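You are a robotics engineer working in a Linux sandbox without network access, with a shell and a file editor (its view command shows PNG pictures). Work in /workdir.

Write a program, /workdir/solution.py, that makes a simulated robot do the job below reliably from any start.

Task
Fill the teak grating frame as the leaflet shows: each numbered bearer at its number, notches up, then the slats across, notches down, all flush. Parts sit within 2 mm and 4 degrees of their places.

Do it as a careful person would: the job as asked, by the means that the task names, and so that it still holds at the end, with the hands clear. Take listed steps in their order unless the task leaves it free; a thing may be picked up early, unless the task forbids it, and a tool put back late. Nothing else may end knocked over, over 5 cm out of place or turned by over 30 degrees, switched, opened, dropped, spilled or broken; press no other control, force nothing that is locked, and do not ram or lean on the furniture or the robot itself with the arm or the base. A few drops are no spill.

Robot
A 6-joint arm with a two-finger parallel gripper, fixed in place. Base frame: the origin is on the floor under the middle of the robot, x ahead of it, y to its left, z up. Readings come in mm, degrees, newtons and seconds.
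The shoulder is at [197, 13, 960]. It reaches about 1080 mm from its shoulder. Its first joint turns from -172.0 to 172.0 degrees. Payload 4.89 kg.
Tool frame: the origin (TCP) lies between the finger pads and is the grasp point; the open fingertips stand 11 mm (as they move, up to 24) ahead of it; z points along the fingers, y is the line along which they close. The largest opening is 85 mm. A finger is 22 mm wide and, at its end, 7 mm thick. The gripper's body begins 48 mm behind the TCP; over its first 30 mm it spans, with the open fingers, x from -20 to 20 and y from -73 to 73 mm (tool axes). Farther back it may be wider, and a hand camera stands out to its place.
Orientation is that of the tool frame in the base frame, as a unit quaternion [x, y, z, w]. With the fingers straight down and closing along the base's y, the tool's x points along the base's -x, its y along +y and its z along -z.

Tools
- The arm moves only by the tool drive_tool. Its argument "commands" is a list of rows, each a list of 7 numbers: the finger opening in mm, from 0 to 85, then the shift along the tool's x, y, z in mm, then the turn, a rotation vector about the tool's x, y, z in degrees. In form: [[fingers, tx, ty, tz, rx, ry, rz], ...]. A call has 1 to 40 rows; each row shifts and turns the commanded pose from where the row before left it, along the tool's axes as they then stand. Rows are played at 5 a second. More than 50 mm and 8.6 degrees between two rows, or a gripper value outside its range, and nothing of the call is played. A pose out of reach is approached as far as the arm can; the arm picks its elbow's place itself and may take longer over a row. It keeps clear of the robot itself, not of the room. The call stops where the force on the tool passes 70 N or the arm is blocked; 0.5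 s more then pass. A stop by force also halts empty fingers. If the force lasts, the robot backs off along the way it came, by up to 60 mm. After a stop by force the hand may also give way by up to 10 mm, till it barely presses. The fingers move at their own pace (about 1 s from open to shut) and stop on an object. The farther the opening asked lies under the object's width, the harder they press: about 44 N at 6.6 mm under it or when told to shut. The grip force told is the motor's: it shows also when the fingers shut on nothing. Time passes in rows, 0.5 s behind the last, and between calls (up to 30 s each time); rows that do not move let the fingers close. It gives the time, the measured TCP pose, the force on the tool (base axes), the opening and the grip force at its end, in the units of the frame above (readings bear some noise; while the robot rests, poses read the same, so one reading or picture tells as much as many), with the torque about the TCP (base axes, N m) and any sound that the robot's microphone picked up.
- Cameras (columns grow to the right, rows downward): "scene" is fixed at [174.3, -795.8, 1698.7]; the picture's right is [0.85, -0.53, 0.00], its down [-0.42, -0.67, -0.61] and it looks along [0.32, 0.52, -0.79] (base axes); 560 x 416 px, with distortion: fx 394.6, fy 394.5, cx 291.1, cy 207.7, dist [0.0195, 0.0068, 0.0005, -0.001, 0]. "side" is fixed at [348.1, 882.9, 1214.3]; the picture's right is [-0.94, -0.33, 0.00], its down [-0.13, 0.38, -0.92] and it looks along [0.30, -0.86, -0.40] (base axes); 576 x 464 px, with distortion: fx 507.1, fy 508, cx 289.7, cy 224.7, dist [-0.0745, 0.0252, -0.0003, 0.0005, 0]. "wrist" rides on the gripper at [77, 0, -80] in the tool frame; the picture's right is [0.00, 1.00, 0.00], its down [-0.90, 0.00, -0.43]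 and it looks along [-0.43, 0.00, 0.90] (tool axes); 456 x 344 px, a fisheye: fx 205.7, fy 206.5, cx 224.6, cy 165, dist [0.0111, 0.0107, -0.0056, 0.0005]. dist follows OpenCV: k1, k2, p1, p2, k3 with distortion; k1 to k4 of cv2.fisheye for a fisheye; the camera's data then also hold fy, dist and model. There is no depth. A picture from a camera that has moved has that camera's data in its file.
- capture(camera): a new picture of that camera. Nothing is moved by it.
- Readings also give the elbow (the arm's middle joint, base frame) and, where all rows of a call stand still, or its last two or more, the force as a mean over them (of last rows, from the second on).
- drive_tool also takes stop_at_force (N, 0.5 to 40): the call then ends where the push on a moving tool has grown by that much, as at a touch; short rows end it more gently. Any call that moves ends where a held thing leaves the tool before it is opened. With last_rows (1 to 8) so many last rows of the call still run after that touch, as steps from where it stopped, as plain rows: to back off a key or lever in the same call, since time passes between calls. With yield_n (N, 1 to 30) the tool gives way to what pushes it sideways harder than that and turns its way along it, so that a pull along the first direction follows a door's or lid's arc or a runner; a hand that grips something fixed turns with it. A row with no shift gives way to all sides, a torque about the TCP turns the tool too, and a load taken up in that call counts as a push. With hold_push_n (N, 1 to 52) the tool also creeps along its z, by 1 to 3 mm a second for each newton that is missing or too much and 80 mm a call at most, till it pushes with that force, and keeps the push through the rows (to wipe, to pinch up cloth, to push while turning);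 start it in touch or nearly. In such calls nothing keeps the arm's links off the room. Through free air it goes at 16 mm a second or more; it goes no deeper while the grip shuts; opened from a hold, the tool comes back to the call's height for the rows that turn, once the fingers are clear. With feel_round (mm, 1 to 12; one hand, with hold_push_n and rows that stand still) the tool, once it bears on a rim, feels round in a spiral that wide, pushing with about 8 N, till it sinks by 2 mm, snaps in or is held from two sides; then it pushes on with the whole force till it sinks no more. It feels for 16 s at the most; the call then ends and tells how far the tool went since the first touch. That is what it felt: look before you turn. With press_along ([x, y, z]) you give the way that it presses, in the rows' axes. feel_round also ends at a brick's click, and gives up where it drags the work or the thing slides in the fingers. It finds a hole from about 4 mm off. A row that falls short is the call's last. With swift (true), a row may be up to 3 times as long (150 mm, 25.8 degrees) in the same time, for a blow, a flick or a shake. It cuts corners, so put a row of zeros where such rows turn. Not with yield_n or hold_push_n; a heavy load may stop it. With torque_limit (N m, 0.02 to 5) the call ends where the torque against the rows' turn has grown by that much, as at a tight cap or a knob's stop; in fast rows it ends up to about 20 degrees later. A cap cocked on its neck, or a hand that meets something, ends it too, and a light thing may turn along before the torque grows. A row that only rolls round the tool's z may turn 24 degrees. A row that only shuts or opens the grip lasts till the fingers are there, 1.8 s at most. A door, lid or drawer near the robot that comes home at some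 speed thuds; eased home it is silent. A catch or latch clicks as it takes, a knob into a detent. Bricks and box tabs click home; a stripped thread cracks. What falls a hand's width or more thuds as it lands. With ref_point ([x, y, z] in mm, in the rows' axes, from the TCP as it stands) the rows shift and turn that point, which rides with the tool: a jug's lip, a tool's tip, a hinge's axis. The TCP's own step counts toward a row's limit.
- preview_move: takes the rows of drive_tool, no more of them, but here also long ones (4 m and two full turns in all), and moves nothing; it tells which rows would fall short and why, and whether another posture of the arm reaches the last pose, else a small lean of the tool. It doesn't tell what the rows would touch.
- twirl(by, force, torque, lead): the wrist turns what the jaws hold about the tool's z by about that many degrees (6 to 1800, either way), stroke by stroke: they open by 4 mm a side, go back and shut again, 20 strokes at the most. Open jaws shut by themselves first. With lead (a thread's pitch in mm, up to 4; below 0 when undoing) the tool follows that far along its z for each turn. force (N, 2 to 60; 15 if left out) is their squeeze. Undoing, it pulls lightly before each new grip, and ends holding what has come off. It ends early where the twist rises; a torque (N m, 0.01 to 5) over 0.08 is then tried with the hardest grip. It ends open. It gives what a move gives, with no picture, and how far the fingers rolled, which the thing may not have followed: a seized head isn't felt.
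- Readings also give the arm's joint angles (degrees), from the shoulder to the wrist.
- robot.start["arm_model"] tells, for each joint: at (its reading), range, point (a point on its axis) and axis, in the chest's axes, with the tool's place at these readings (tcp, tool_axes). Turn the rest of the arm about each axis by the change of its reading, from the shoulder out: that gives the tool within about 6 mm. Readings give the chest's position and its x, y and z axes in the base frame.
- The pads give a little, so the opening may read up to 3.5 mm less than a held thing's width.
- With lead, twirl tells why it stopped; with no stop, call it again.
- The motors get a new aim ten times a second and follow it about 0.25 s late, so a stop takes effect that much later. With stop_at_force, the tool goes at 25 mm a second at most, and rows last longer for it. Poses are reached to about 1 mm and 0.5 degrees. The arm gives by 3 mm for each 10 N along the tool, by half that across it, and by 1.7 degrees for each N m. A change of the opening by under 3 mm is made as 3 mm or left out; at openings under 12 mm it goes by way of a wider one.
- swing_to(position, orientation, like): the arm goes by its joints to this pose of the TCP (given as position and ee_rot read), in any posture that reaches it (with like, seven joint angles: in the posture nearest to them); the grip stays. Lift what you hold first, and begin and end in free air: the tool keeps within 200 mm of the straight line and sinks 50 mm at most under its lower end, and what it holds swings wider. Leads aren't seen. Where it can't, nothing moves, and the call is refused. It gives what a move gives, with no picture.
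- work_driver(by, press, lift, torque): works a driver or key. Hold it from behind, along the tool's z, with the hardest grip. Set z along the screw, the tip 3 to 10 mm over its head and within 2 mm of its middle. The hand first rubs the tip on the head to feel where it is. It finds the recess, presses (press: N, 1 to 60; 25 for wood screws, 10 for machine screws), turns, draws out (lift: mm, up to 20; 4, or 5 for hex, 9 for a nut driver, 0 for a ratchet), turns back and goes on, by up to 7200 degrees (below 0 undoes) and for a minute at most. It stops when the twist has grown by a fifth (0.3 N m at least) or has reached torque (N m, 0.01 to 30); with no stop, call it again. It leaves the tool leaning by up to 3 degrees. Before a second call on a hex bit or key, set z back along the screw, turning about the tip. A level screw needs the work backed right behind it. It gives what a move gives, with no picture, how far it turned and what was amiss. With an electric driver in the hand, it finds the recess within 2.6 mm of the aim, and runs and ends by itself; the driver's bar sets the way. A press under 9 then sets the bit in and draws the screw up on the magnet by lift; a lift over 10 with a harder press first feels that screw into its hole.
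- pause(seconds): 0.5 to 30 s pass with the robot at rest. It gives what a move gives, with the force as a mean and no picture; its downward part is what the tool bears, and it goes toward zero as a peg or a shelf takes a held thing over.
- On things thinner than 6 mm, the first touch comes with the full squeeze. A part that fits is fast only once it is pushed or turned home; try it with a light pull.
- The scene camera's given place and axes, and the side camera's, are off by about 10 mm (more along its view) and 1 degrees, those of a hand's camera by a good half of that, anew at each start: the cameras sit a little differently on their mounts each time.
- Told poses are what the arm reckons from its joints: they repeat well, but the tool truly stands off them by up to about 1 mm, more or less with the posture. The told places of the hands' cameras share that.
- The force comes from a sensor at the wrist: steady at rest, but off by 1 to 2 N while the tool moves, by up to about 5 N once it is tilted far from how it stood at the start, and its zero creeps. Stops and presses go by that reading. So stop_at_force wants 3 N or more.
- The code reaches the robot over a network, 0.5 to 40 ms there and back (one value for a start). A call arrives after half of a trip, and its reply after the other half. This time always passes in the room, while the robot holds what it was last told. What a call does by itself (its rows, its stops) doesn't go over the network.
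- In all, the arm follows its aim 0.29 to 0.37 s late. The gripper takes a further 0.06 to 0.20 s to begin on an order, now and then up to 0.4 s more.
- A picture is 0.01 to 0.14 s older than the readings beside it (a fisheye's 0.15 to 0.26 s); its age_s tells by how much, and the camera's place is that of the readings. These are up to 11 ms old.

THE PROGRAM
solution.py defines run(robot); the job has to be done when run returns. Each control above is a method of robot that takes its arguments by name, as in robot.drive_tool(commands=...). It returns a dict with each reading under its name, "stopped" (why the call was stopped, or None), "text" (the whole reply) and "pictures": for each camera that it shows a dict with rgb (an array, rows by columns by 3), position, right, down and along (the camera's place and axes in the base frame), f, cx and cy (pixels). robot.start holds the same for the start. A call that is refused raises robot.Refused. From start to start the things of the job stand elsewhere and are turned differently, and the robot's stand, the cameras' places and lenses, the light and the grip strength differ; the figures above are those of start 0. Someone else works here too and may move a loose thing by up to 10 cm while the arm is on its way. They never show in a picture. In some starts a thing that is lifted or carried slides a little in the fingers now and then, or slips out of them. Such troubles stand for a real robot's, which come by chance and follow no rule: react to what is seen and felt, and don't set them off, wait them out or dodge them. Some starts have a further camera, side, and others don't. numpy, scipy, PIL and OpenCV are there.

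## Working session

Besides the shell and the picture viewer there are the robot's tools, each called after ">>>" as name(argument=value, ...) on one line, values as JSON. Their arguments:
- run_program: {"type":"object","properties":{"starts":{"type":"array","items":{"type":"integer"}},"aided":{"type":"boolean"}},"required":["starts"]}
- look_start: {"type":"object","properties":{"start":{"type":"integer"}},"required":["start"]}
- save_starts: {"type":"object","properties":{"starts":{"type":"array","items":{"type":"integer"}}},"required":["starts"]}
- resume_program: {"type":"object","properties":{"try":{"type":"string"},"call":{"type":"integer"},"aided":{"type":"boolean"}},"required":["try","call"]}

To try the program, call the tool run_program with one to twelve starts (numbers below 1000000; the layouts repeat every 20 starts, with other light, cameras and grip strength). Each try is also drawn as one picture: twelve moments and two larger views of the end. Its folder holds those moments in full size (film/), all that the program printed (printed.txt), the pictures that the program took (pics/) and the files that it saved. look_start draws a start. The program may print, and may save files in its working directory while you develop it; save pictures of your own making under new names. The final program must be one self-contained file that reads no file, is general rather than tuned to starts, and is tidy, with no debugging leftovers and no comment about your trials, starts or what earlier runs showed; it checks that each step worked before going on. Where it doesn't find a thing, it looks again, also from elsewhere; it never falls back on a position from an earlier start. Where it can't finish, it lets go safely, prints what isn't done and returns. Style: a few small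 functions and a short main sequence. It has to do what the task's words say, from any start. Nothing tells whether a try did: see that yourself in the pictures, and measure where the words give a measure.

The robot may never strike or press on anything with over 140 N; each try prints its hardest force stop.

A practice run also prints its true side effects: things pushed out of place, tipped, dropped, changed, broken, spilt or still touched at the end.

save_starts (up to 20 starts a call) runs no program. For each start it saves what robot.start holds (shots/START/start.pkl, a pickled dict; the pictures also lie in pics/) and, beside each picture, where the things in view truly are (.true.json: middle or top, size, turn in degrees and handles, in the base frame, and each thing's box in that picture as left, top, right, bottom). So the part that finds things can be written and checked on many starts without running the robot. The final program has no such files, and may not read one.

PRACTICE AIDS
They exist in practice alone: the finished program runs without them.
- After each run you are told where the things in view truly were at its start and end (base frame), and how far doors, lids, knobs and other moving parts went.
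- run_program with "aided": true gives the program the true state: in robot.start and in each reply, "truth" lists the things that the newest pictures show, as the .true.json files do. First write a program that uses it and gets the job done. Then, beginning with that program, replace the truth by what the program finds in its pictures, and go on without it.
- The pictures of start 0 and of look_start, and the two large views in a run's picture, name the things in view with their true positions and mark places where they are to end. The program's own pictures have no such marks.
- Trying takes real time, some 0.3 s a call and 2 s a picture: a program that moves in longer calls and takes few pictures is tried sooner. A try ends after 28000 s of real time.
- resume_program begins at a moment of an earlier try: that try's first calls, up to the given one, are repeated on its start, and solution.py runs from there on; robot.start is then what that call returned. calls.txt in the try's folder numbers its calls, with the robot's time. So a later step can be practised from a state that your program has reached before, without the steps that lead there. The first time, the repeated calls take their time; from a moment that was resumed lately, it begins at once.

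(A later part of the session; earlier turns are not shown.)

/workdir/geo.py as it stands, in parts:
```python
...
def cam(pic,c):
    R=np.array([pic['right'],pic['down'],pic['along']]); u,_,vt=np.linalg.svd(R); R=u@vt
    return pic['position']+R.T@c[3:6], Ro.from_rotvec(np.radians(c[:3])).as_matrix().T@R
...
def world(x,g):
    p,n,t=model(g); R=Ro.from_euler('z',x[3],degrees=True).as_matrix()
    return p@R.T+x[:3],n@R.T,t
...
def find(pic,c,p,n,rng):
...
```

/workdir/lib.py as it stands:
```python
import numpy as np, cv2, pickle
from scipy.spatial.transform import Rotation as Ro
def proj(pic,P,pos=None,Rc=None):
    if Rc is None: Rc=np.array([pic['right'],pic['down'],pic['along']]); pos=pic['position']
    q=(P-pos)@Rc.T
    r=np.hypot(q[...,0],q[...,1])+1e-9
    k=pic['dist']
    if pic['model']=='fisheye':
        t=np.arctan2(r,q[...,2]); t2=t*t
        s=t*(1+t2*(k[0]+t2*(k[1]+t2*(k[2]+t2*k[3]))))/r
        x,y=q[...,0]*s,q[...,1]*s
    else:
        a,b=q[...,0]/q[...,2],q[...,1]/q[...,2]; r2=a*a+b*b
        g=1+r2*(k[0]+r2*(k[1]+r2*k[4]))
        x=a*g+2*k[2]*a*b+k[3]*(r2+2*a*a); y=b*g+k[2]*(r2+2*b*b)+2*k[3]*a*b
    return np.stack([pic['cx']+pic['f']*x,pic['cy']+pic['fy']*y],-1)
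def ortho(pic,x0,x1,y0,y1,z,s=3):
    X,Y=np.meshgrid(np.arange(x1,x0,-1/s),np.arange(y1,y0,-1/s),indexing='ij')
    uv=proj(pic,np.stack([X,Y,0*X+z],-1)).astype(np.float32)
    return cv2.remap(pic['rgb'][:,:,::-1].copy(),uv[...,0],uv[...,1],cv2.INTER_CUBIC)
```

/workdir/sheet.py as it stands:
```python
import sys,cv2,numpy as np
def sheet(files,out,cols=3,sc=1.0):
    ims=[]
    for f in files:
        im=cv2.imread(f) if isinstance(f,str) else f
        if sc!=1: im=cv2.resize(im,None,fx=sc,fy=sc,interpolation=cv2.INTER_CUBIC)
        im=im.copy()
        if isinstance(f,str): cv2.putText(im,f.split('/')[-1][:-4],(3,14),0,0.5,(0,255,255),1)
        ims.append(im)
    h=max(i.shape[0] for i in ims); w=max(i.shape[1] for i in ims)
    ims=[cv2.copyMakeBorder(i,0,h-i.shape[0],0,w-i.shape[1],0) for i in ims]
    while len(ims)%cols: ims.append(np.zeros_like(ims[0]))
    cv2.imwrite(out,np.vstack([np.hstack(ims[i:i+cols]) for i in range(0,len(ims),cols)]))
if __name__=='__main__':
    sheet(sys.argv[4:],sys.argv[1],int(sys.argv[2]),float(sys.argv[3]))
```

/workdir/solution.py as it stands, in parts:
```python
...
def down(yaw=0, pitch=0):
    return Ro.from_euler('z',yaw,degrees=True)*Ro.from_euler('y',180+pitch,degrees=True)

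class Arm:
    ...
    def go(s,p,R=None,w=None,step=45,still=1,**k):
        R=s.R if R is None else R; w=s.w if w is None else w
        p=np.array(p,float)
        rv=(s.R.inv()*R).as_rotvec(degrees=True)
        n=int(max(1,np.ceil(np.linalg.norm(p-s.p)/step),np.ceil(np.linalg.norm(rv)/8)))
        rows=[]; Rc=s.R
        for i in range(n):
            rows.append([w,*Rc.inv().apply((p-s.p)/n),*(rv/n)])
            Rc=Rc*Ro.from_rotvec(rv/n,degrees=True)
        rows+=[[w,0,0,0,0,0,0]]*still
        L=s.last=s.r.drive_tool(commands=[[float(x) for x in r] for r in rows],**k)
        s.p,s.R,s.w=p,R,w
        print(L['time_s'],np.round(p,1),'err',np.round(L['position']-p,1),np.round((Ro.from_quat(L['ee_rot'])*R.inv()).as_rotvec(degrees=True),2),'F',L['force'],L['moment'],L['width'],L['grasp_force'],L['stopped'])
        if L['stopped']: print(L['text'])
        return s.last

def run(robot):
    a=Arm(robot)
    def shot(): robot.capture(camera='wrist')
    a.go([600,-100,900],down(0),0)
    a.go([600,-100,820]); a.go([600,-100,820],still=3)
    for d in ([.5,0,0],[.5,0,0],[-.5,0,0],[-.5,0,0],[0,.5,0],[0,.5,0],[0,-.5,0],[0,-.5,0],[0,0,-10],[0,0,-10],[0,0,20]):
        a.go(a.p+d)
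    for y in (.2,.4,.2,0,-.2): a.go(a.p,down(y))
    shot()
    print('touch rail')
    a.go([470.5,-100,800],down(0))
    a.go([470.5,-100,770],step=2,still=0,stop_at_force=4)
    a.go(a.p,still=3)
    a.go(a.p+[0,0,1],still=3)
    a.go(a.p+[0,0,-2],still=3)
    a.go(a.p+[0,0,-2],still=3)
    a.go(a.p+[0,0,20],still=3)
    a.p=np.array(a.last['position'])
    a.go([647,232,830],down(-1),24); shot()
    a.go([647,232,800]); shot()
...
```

View /workdir/v/a.png

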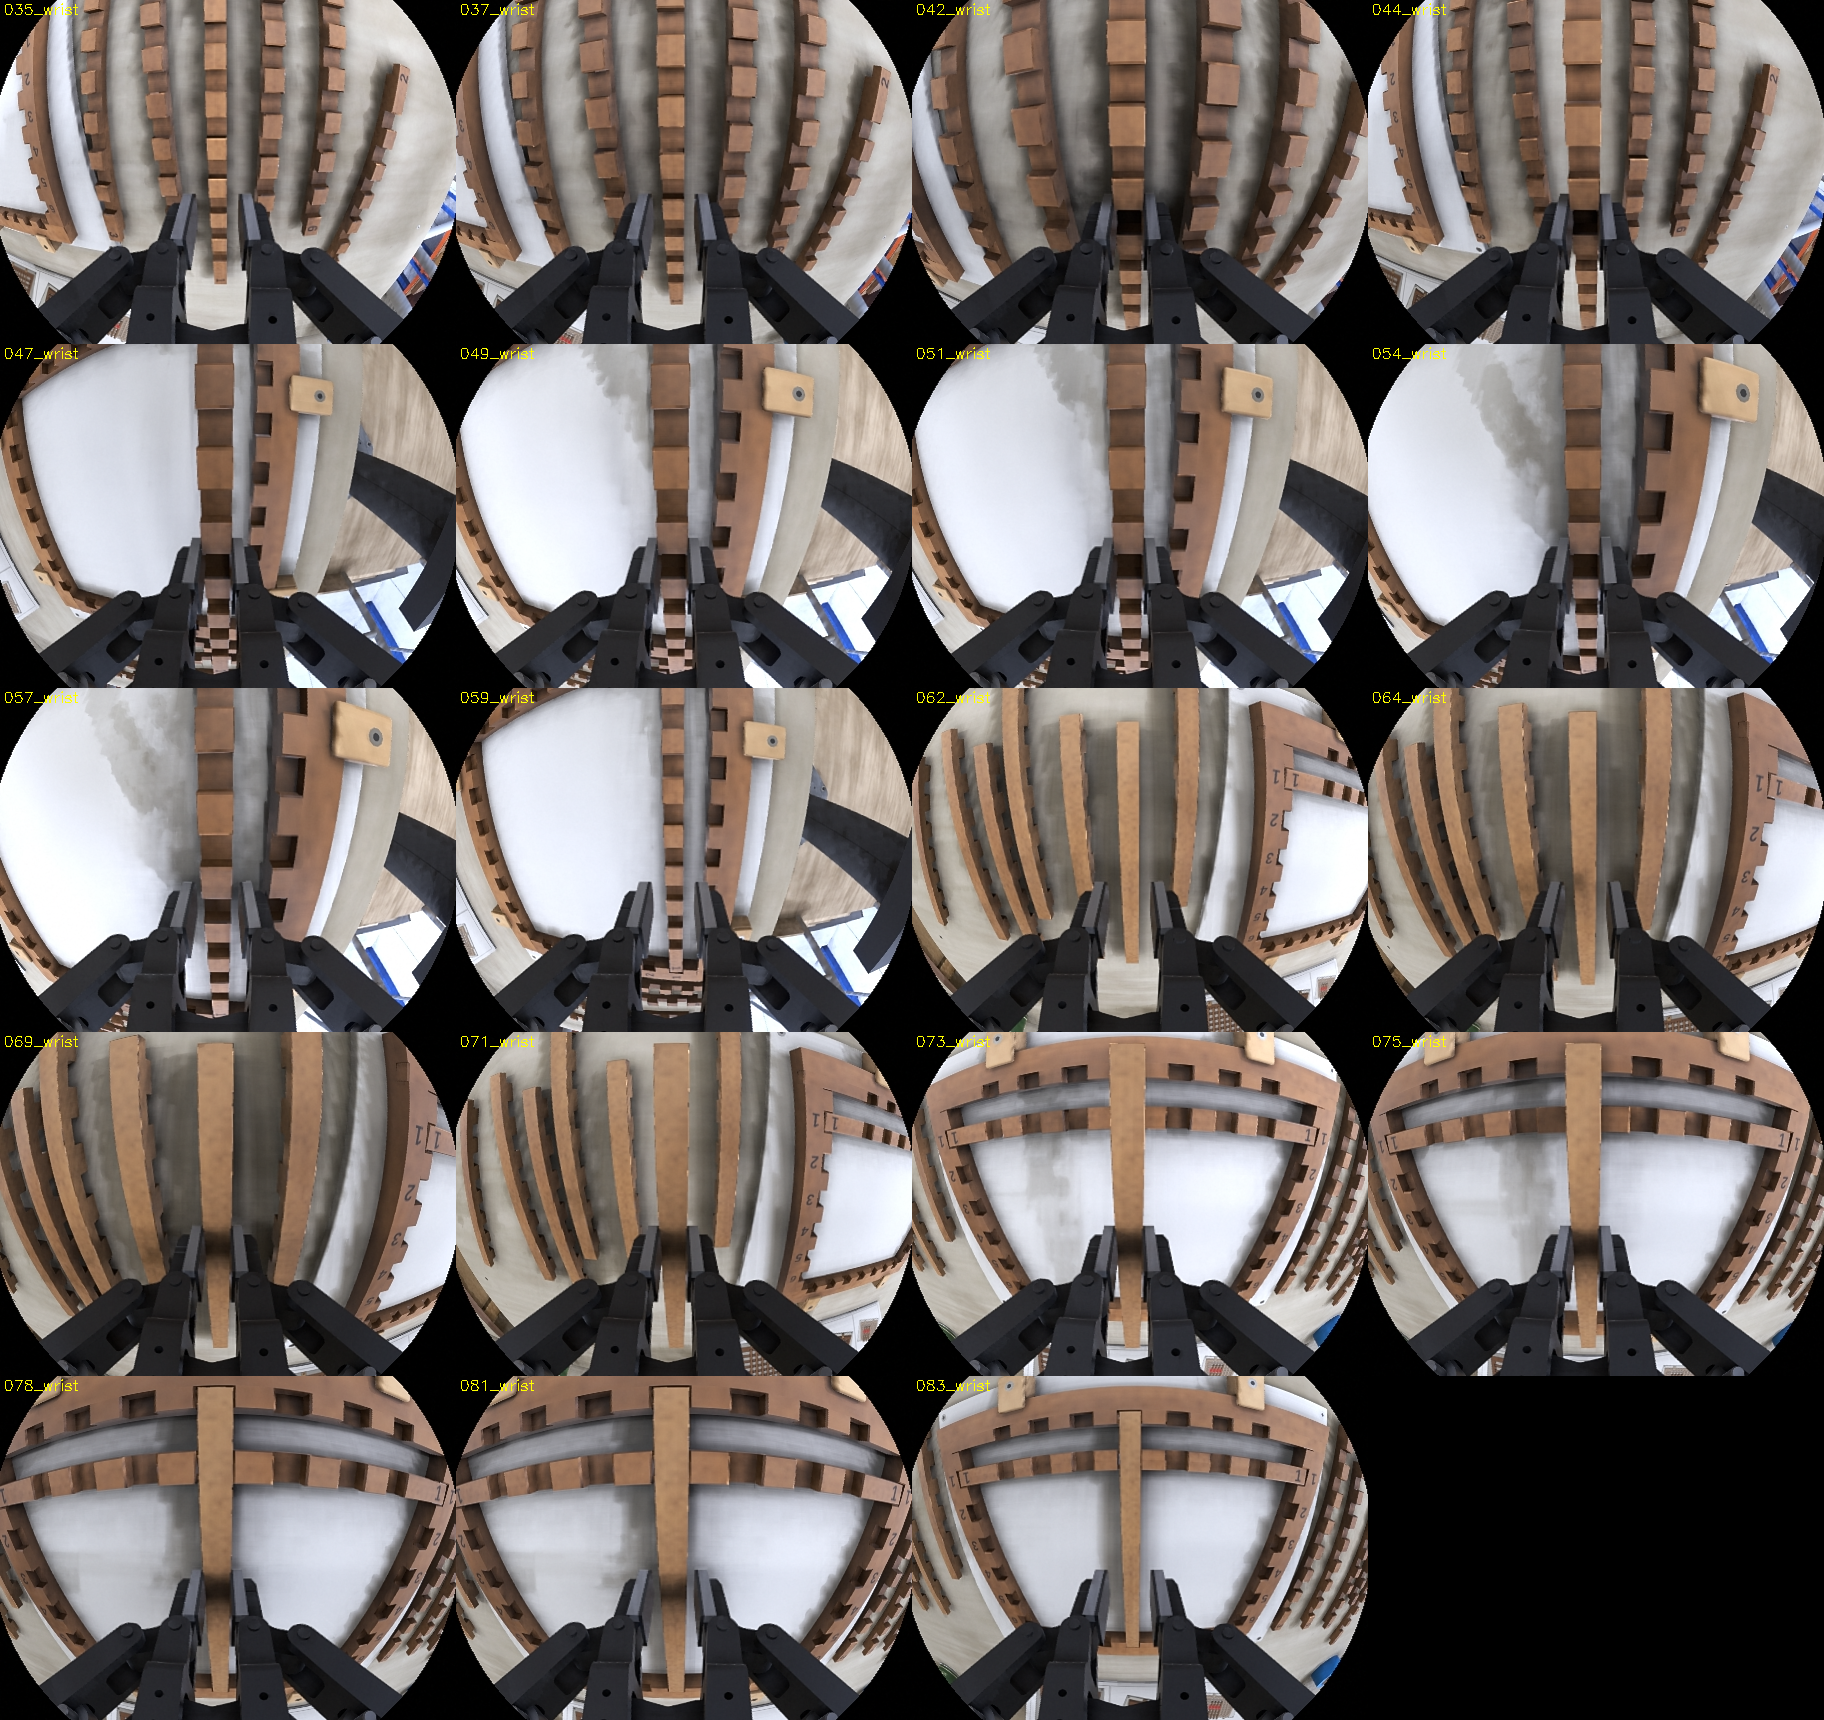

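```bash
cd /workdir; python3 - <<'E'
s=open('solution.py').read()
s=s[:s.index('def run')]+'''
def run(robot):
    a=Arm(robot); out=[]
    def shot():
        out.append((a.p.copy(),a.R,{k:a.last[k] for k in ('position','ee_rot','joint angles')},robot.capture(camera='wrist')['pictures']['wrist']))
    a.go([600,-100,900],down(0),85)
    a.go([570,-100,830],still=2); shot()
    for d in [[.3,0,0]]*6+[[-.3,0,0]]*4+[[0,.3,0]]*6+[[0,-.3,0]]*4+[[0,0,-3]]*8:
        a.go(a.p+d,still=2); shot()
    for y in (.1,.2,.3,.4,.5,.6,.5,.4,.3,.2): a.go(a.p,down(y),still=2); shot()
    pickle.dump(out,open('shots.pkl','wb'))
'''
s=s.replace("        print(L['time_s']","        0 and print(L['time_s']")
open('solution.py','w').write(s)
E
```

```text
(no output)
```

>>> run_program(starts=[0], aided=true)

```text
start 0: the program ran to its end; ended at 51 s after 79 calls; force stops 0; side effects: none; picture: runs/005_start0/film.png
truly, at the start (base frame, mm): grating bearer middle [647.0, 232.0, 749.0], turned -1.0 degrees; grating bearer middle [704.0, 382.0, 749.0], turned 174.0 degrees; grating bearer middle [585.0, 130.0, 749.0], turned -6.0 degrees; grating bearer middle [629.0, 273.0, 749.0], turned 0.0 degrees; grating bearer middle [611.0, 189.0, 749.0], turned 1.0 degrees; grating bearer middle [591.0, 323.0, 749.0], turned 1.0 degrees; grating slat middle [519.0, -338.0, 749.0], turned 1.0 degrees; grating slat middle [608.0, -380.0, 749.0], turned 0.0 degrees; grating slat middle [600.0, -420.0, 749.0], turned 0.0 degrees; grating slat middle [538.0, -469.0, 749.0], turned 0.0 degrees; grating slat middle [608.0, -500.0, 749.0], turned 0.0 degrees; grating slat middle [584.0, -544.0, 749.0], turned 0.0 degrees; grating slat middle [589.0, -638.0, 749.0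], turned 161.0 degrees
truly, at the end (base frame, mm): grating bearer middle [647.0, 232.0, 749.0], turned -1.0 degrees; grating bearer middle [704.0, 382.0, 749.0], turned 174.0 degrees; grating bearer middle [585.0, 130.0, 749.0], turned -6.0 degrees; grating bearer middle [629.0, 273.0, 749.0], turned 0.0 degrees; grating bearer middle [611.0, 189.0, 749.0], turned 1.0 degrees; grating bearer middle [591.0, 323.0, 749.0], turned 1.0 degrees; grating slat middle [519.0, -338.0, 749.0], turned 1.0 degrees; grating slat middle [608.0, -380.0, 749.0], turned 0.0 degrees; grating slat middle [600.0, -420.0, 749.0], turned 0.0 degrees; grating slat middle [538.0, -469.0, 749.0], turned 0.0 degrees; grating slat middle [608.0, -500.0, 749.0], turned 0.0 degrees; grating slat middle [584.0, -544.0, 749.0], turned 0.0 degrees; grating slat middle [589.0, -638.0, 749.0], turned 161.0 degrees; leaflet middle [970.0, -95.0, 873.0], turned -92.0 degrees
```

```bash
cd /workdir; cat > t1.py <<'E'
from geo import *
import glob
np.set_printoptions(suppress=True,precision=2,linewidth=200,floatmode='fixed',sign=' ')
x,g=pickle.load(open('geo.pkl','rb'))
O=pickle.load(open(sorted(glob.glob('runs/*'))[-1]+'/shots.pkl','rb'))
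off=np.array([77,0,-80.])
for pc,Rc,rd,pic in O:
    f=x[6:].copy()
    for rng in (3,2,2):
        p,n,t=world(f,g); M=find(pic,x[:6],p,n,rng)
        def res(y):
            p,n,t=world(y,g); return ((proj(pic,p,*cam(pic,x))-M[0])*M[1]).sum(1)[M[2]]
        f=least_squares(res,f,loss='soft_l1',f_scale=.3).x
    r=pic['right']; yaw=np.degrees(np.arctan2(-r[0],r[1])); yc=(Rc*Ro.from_euler('y',180,degrees=True)).as_rotvec(degrees=True)[2]
    R=np.array([pic['right'],pic['down'],pic['along']])
    print('cmd',pc-[570,-100,830],f'{yc:.1f}','tcp err',rd['position']-pc,'cam err',pic['position']-pc-Rc.apply(off),f'{yaw-yc:.2f}','frame',f-x[6:],R@(np.array(rd['position'])-pic['position']),rd['joint angles'])
E
python3 t1.py
```

```text
cmd [ 0.00  0.00  0.00] -0.0 tcp err [ 0.20  0.00 -0.40] cam err [-0.30  0.60 -0.20] 0.02 frame [-0.13  0.01  0.13 -0.04] [ -0.48  35.65 105.68] [-26.0, 19.1, 0.0, 118.7, 137.7, 90.1, -25.9]
cmd [ 0.30  0.00  0.00] -0.0 tcp err [-0.10  0.10 -0.40] cam err [-0.60  0.70 -0.10] 0.02 frame [-0.14  0.05  0.17 -0.03] [ -0.49  35.63 105.76] [-26.0, 19.1, 0.0, 118.7, 137.7, 90.1, -25.9]
cmd [ 0.60  0.00  0.00] -0.0 tcp err [ 0.30 -0.50 -0.50] cam err [ 0.00  0.30  0.00] 0.04 frame [ 0.04  0.24  0.32 -0.04] [ -0.71  35.31 105.87] [-26.0, 19.2, 0.0, 118.5, 137.6, 90.1, -25.9]
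cmd [ 0.90  0.00  0.00] -0.0 tcp err [ 0.00 -0.40 -0.50] cam err [-0.30  0.30  0.00] 0.04 frame [ 0.04  0.24  0.31 -0.04] [ -0.61  35.31 105.87] [-26.0, 19.2, 0.0, 118.5, 137.6, 90.1, -25.9]
cmd [ 1.20  0.00  0.00] -0.0 tcp err [-0.30 -0.40 -0.50] cam err [-0.60  0.30  0.00] 0.04 frame [ 0.05  0.23  0.32 -0.04] [ -0.61  35.31 105.87] [-26.0, 19.2, 0.0, 118.5, 137.6, 90.1, -25.9]
cmd [ 1.50  0.00  0.00] -0.0 tcp err [ 0.10  0.50 -0.60] cam err [-0.50  1.00  0.00] 0.05 frame [-0.09  0.09  0.26 -0.02] [ -0.43  35.57 106.07] [-25.9, 19.2, 0.0, 118.4, 137.6, 90.1, -25.8]
cmd [ 1.80  0.00  0.00] -0.0 tcp err [ 0.60 -0.10 -0.40] cam err [ 0.10  0.50 -0.10] 0.04 frame [-0.08  0.13  0.27 -0.05] [ -0.52  35.57 105.78] [-25.9, 19.3, 0.0, 118.3, 137.6, 90.1, -25.8]
cmd [ 1.50  0.00  0.00] -0.0 tcp err [ 0.90 -0.10 -0.40] cam err [ 0.40  0.50  0.00] 0.04 frame [-0.08  0.13  0.34 -0.04] [ -0.52  35.53 105.87] [-25.9, 19.3, 0.0, 118.3, 137.6, 90.1, -25.8]
cmd [ 1.20  0.00  0.00] -0.0 tcp err [ 0.20  0.60 -0.50] cam err [-0.20  1.10 -0.20] 0.04 frame [-0.08  0.18  0.04 -0.03] [ -0.42  35.51 105.73] [-25.9, 19.2, 0.0, 118.5, 137.6, 90.1, -25.8]
cmd [ 0.90  0.00  0.00] -0.0 tcp err [-0.20 -0.50 -0.30] cam err [-0.60  0.20 -0.10] 0.03 frame [-0.30  0.10  0.18 -0.05] [ -0.59  35.56 105.64] [-26.0, 19.2, 0.0, 118.5, 137.6, 90.1, -25.9]
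cmd [ 0.60  0.00  0.00] -0.0 tcp err [ 0.10 -0.40 -0.30] cam err [-0.30  0.20 -0.10] 0.03 frame [-0.30  0.09  0.23 -0.04] [ -0.49  35.57 105.64] [-26.0, 19.2, 0.0, 118.5, 137.6, 90.1, -25.9]
cmd [ 0.60  0.30  0.00] -0.0 tcp err [ 0.10 -0.80 -0.30] cam err [-0.30 -0.10 -0.10] 0.03 frame [-0.32  0.10  0.19 -0.05] [ -0.59  35.57 105.64] [-26.0, 19.2, 0.0, 118.5, 137.6, 90.1, -25.9]
cmd [ 0.60  0.60  0.00] -0.0 tcp err [ 0.10  0.40 -0.40] cam err [-0.40  1.00  0.00] 0.04 frame [-0.11  0.06  0.24 -0.06] [ -0.49  35.58 105.86] [-25.8, 19.1, 0.0, 118.6, 137.7, 90.1, -25.8]
cmd [ 0.60  0.90  0.00] -0.0 tcp err [ 0.10  0.10 -0.40] cam err [-0.40  0.70  0.00] 0.03 frame [-0.09  0.06  0.27 -0.06] [ -0.49  35.58 105.85] [-25.8, 19.1, 0.0, 118.6, 137.7, 90.1, -25.8]
cmd [ 0.60  1.20  0.00] -0.0 tcp err [ 0.10 -0.20 -0.40] cam err [-0.40  0.40  0.00] 0.03 frame [-0.10  0.09  0.26 -0.06] [ -0.49  35.58 105.86] [-25.8, 19.1, 0.0, 118.6, 137.7, 90.1, -25.8]
cmd [ 0.60  1.50  0.00] -0.0 tcp err [ 0.10 -0.50 -0.40] cam err [-0.40  0.10  0.00] 0.03 frame [-0.09  0.08  0.26 -0.06] [ -0.49  35.58 105.85] [-25.8, 19.1, 0.0, 118.6, 137.7, 90.1, -25.8]
cmd [ 0.60  1.80  0.00] -0.0 tcp err [ 0.50  0.00 -0.40] cam err [ 0.20  0.60 -0.10] 0.03 frame [ 0.03  0.07  0.22  0.01] [ -0.50  35.42 105.69] [-25.7, 19.1, 0.0, 118.5, 137.6, 90.1, -25.7]
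cmd [ 0.60  1.50  0.00] -0.0 tcp err [ 0.50  0.30 -0.40] cam err [ 0.20  0.90 -0.10] 0.03 frame [ 0.03  0.11  0.18  0.01] [ -0.50  35.41 105.70] [-25.7, 19.1, 0.0, 118.5, 137.6, 90.1, -25.7]
cmd [ 0.60  1.20  0.00] -0.0 tcp err [ 0.10 -0.30  0.00] cam err [-0.20  0.40 -0.20] 0.04 frame [ 0.10  0.08  0.02 -0.07] [ -0.60  35.65 105.23] [-25.8, 19.1, 0.0, 118.6, 137.7, 90.1, -25.8]
cmd [ 0.60  0.90  0.00] -0.0 tcp err [ 0.10  0.00 -0.10] cam err [-0.20  0.70 -0.20] 0.04 frame [ 0.08  0.10  0.03 -0.06] [ -0.60  35.62 105.31] [-25.8, 19.1, 0.0, 118.6, 137.7, 90.1, -25.8]
cmd [ 0.60  0.60  0.00] -0.0 tcp err [ 0.10  0.30 -0.10] cam err [-0.20  1.00 -0.20] 0.04 frame [ 0.11  0.10  0.03 -0.06] [ -0.60  35.62 105.31] [-25.8, 19.1, 0.0, 118.6, 137.7, 90.1, -25.8]
cmd [ 0.60  0.60 -3.00] -0.0 tcp err [ 0.00  0.40 -0.60] cam err [-0.50  1.00 -0.20] 0.03 frame [-0.15  0.17  0.21 -0.03] [ -0.51  35.59 105.84] [-25.8, 19.5, 0.0, 118.7, 138.1, 90.1, -25.8]
cmd [ 0.60  0.60 -6.00] -0.0 tcp err [ 0.10  0.20 -0.50] cam err [-0.10  1.00 -0.50] 0.02 frame [ 0.26  0.22  0.16 -0.04] [ -0.68  35.47 105.36] [-25.8, 19.8, 0.0, 118.8, 138.6, 90.1, -25.8]
cmd [ 0.60  0.60 -9.00] -0.0 tcp err [ 0.10  0.30 -0.50] cam err [-0.30  0.90 -0.20] 0.04 frame [-0.11  0.21  0.17 -0.02] [ -0.50  35.51 105.73] [-25.8, 20.2, 0.0, 119.0, 139.1, 90.1, -25.8]
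cmd [  0.60   0.60 -12.00] -0.0 tcp err [ 0.20  0.30 -0.60] cam err [-0.20  0.80 -0.10] 0.03 frame [-0.13  0.01  0.30 -0.08] [ -0.39  35.44 105.90] [-25.8, 20.5, 0.0, 119.1, 139.5, 90.1, -25.8]
cmd [  0.60   0.60 -15.00] -0.0 tcp err [ 0.30  0.30 -0.30] cam err [-0.30  0.80 -0.20] 0.03 frame [-0.18  0.16  0.20 -0.03] [ -0.39  35.77 105.64] [-25.8, 20.9, 0.0, 119.2, 140.0, 90.1, -25.8]
cmd [  0.60   0.60 -18.00] -0.0 tcp err [ 0.20  0.30 -0.30] cam err [-0.30  0.90 -0.30] 0.03 frame [-0.19  0.15  0.14 -0.06] [ -0.50  35.76 105.48] [-25.8, 21.2, 0.0, 119.3, 140.5, 90.1, -25.8]
cmd [  0.60   0.60 -21.00] -0.0 tcp err [ 0.20  0.00 -0.40] cam err [-0.30  0.80 -0.10] 0.03 frame [-0.22  0.14  0.35 -0.10] [ -0.69  35.63 105.76] [-25.8, 21.6, 0.0, 119.4, 140.9, 90.1, -25.8]
cmd [  0.60   0.60 -24.00] -0.0 tcp err [ 0.30  0.10 -0.50] cam err [ 0.00  0.70 -0.30] 0.04 frame [ 0.04  0.18  0.24 -0.05] [ -0.49  35.46 105.60] [-25.8, 22.0, 0.0, 119.5, 141.4, 90.1, -25.8]
cmd [  0.60   0.60 -24.00] 0.1 tcp err [ 0.30  0.10 -0.50] cam err [-0.00  0.83 -0.20] -0.06 frame [ 0.04  0.21  0.31 -0.05] [ -0.50  35.42 105.69] [-25.8, 22.0, 0.0, 119.5, 141.4, 90.1, -25.8]
cmd [  0.60   0.60 -24.00] 0.2 tcp err [ 0.30  0.10 -0.50] cam err [-0.00  0.97 -0.20] -0.16 frame [ 0.04  0.20  0.32 -0.05] [ -0.50  35.42 105.69] [-25.8, 22.0, 0.0, 119.5, 141.4, 90.1, -25.8]
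cmd [  0.60   0.60 -24.00] 0.3 tcp err [ 0.30  0.10 -0.50] cam err [-0.00  1.10 -0.20] -0.25 frame [ 0.04  0.21  0.31 -0.04] [ -0.51  35.42 105.69] [-25.8, 22.0, 0.0, 119.5, 141.4, 90.1, -25.8]
cmd [  0.60   0.60 -24.00] 0.4 tcp err [ 0.30  0.10 -0.50] cam err [-0.00  0.64 -0.40] 0.13 frame [ 0.09  0.33  0.09 -0.07] [ -0.57  35.48 105.51] [-25.8, 22.0, 0.0, 119.5, 141.4, 90.1, -26.3]
cmd [  0.60   0.60 -24.00] 0.5 tcp err [ 0.30  0.10 -0.50] cam err [-0.00  0.77 -0.40] 0.03 frame [ 0.09  0.31  0.12 -0.07] [ -0.57  35.48 105.51] [-25.8, 22.0, 0.0, 119.5, 141.4, 90.1, -26.3]
cmd [  0.60   0.60 -24.00] 0.6 tcp err [ 0.30  0.10 -0.50] cam err [-0.00  0.91 -0.40] -0.07 frame [ 0.10  0.31  0.11 -0.07] [ -0.57  35.48 105.51] [-25.8, 22.0, 0.0, 119.5, 141.4, 90.1, -26.3]
cmd [  0.60   0.60 -24.00] 0.5 tcp err [ 0.30  0.10 -0.50] cam err [-0.00  0.77 -0.40] 0.03 frame [ 0.09  0.30  0.12 -0.07] [ -0.57  35.48 105.51] [-25.8, 22.0, 0.0, 119.5, 141.4, 90.1, -26.3]
cmd [  0.60   0.60 -24.00] 0.4 tcp err [ 0.30  0.10 -0.50] cam err [-0.00  0.64 -0.40] 0.13 frame [ 0.10  0.32  0.11 -0.07] [ -0.58  35.48 105.51] [-25.8, 22.0, 0.0, 119.5, 141.4, 90.1, -26.3]
cmd [  0.60   0.60 -24.00] 0.3 tcp err [ 0.30  0.10 -0.50] cam err [-0.00  0.50 -0.40] 0.23 frame [ 0.10  0.30  0.12 -0.07] [ -0.58  35.48 105.51] [-25.8, 22.0, 0.0, 119.5, 141.4, 90.1, -26.3]
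cmd [  0.60   0.60 -24.00] 0.2 tcp err [ 0.30  0.10 -0.50] cam err [-0.00  0.37 -0.40] 0.33 frame [ 0.09  0.32  0.10 -0.08] [ -0.58  35.48 105.51] [-25.8, 22.0, 0.0, 119.5, 141.4, 90.1, -26.3]
```

```bash
cd /workdir; cat > t2.py <<'E'
from geo import *
import glob,json
x,g=pickle.load(open('geo.pkl','rb'))
def load(f):
    d=json.load(open(f[:-3]+'json')); d={k:(np.array(v) if isinstance(v,list) else v) for k,v in d.items()}; d['rgb']=cv2.imread(f)[:,:,::-1].copy(); return d
def orth(pic,x0,x1,y0,y1,z,s=3):
    X,Y=np.meshgrid(np.arange(x0,x1,1/s),np.arange(y1,y0,-1/s))
    uv=proj(pic,np.stack([X,Y,0*X+z],-1),*cam(pic,x)).astype(np.float32)
    return cv2.remap(pic['rgb'][:,:,::-1].copy(),uv[...,0],uv[...,1],cv2.INTER_CUBIC)
a=orth(load('runs/004_start0/pics/042_wrist.png'),520,680,217,247,758.4,10)
b=orth(load('runs/004_start0/pics/069_wrist.png'),480,640,-395,-365,758.4,10)
c=orth(load('runs/004_start0/pics/078_wrist.png'),470,630,-160,-40,767.4,10)
sheet([np.vstack([a,b,c])],'v/a.png',1)
ims=[]
for s in range(20):
    d=pickle.load(open(f'shots/{s}/start.pkl','rb')); im=cv2.GaussianBlur(d['pictures']['wrist']['rgb'].astype(np.float32),(0,0),.7)
    w=np.log((im[...,0]+8)/(im[...,1]+8))
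    ims.append(np.hstack([d['pictures']['wrist']['rgb'][:,:,::-1],cv2.applyColorMap(np.clip((w+.1)*255/.7,0,255).astype(np.uint8),cv2.COLORMAP_JET)]))
sheet(ims,'v/b.png',3,.65)
E
python3 t2.py
```

```text
(no output)
```

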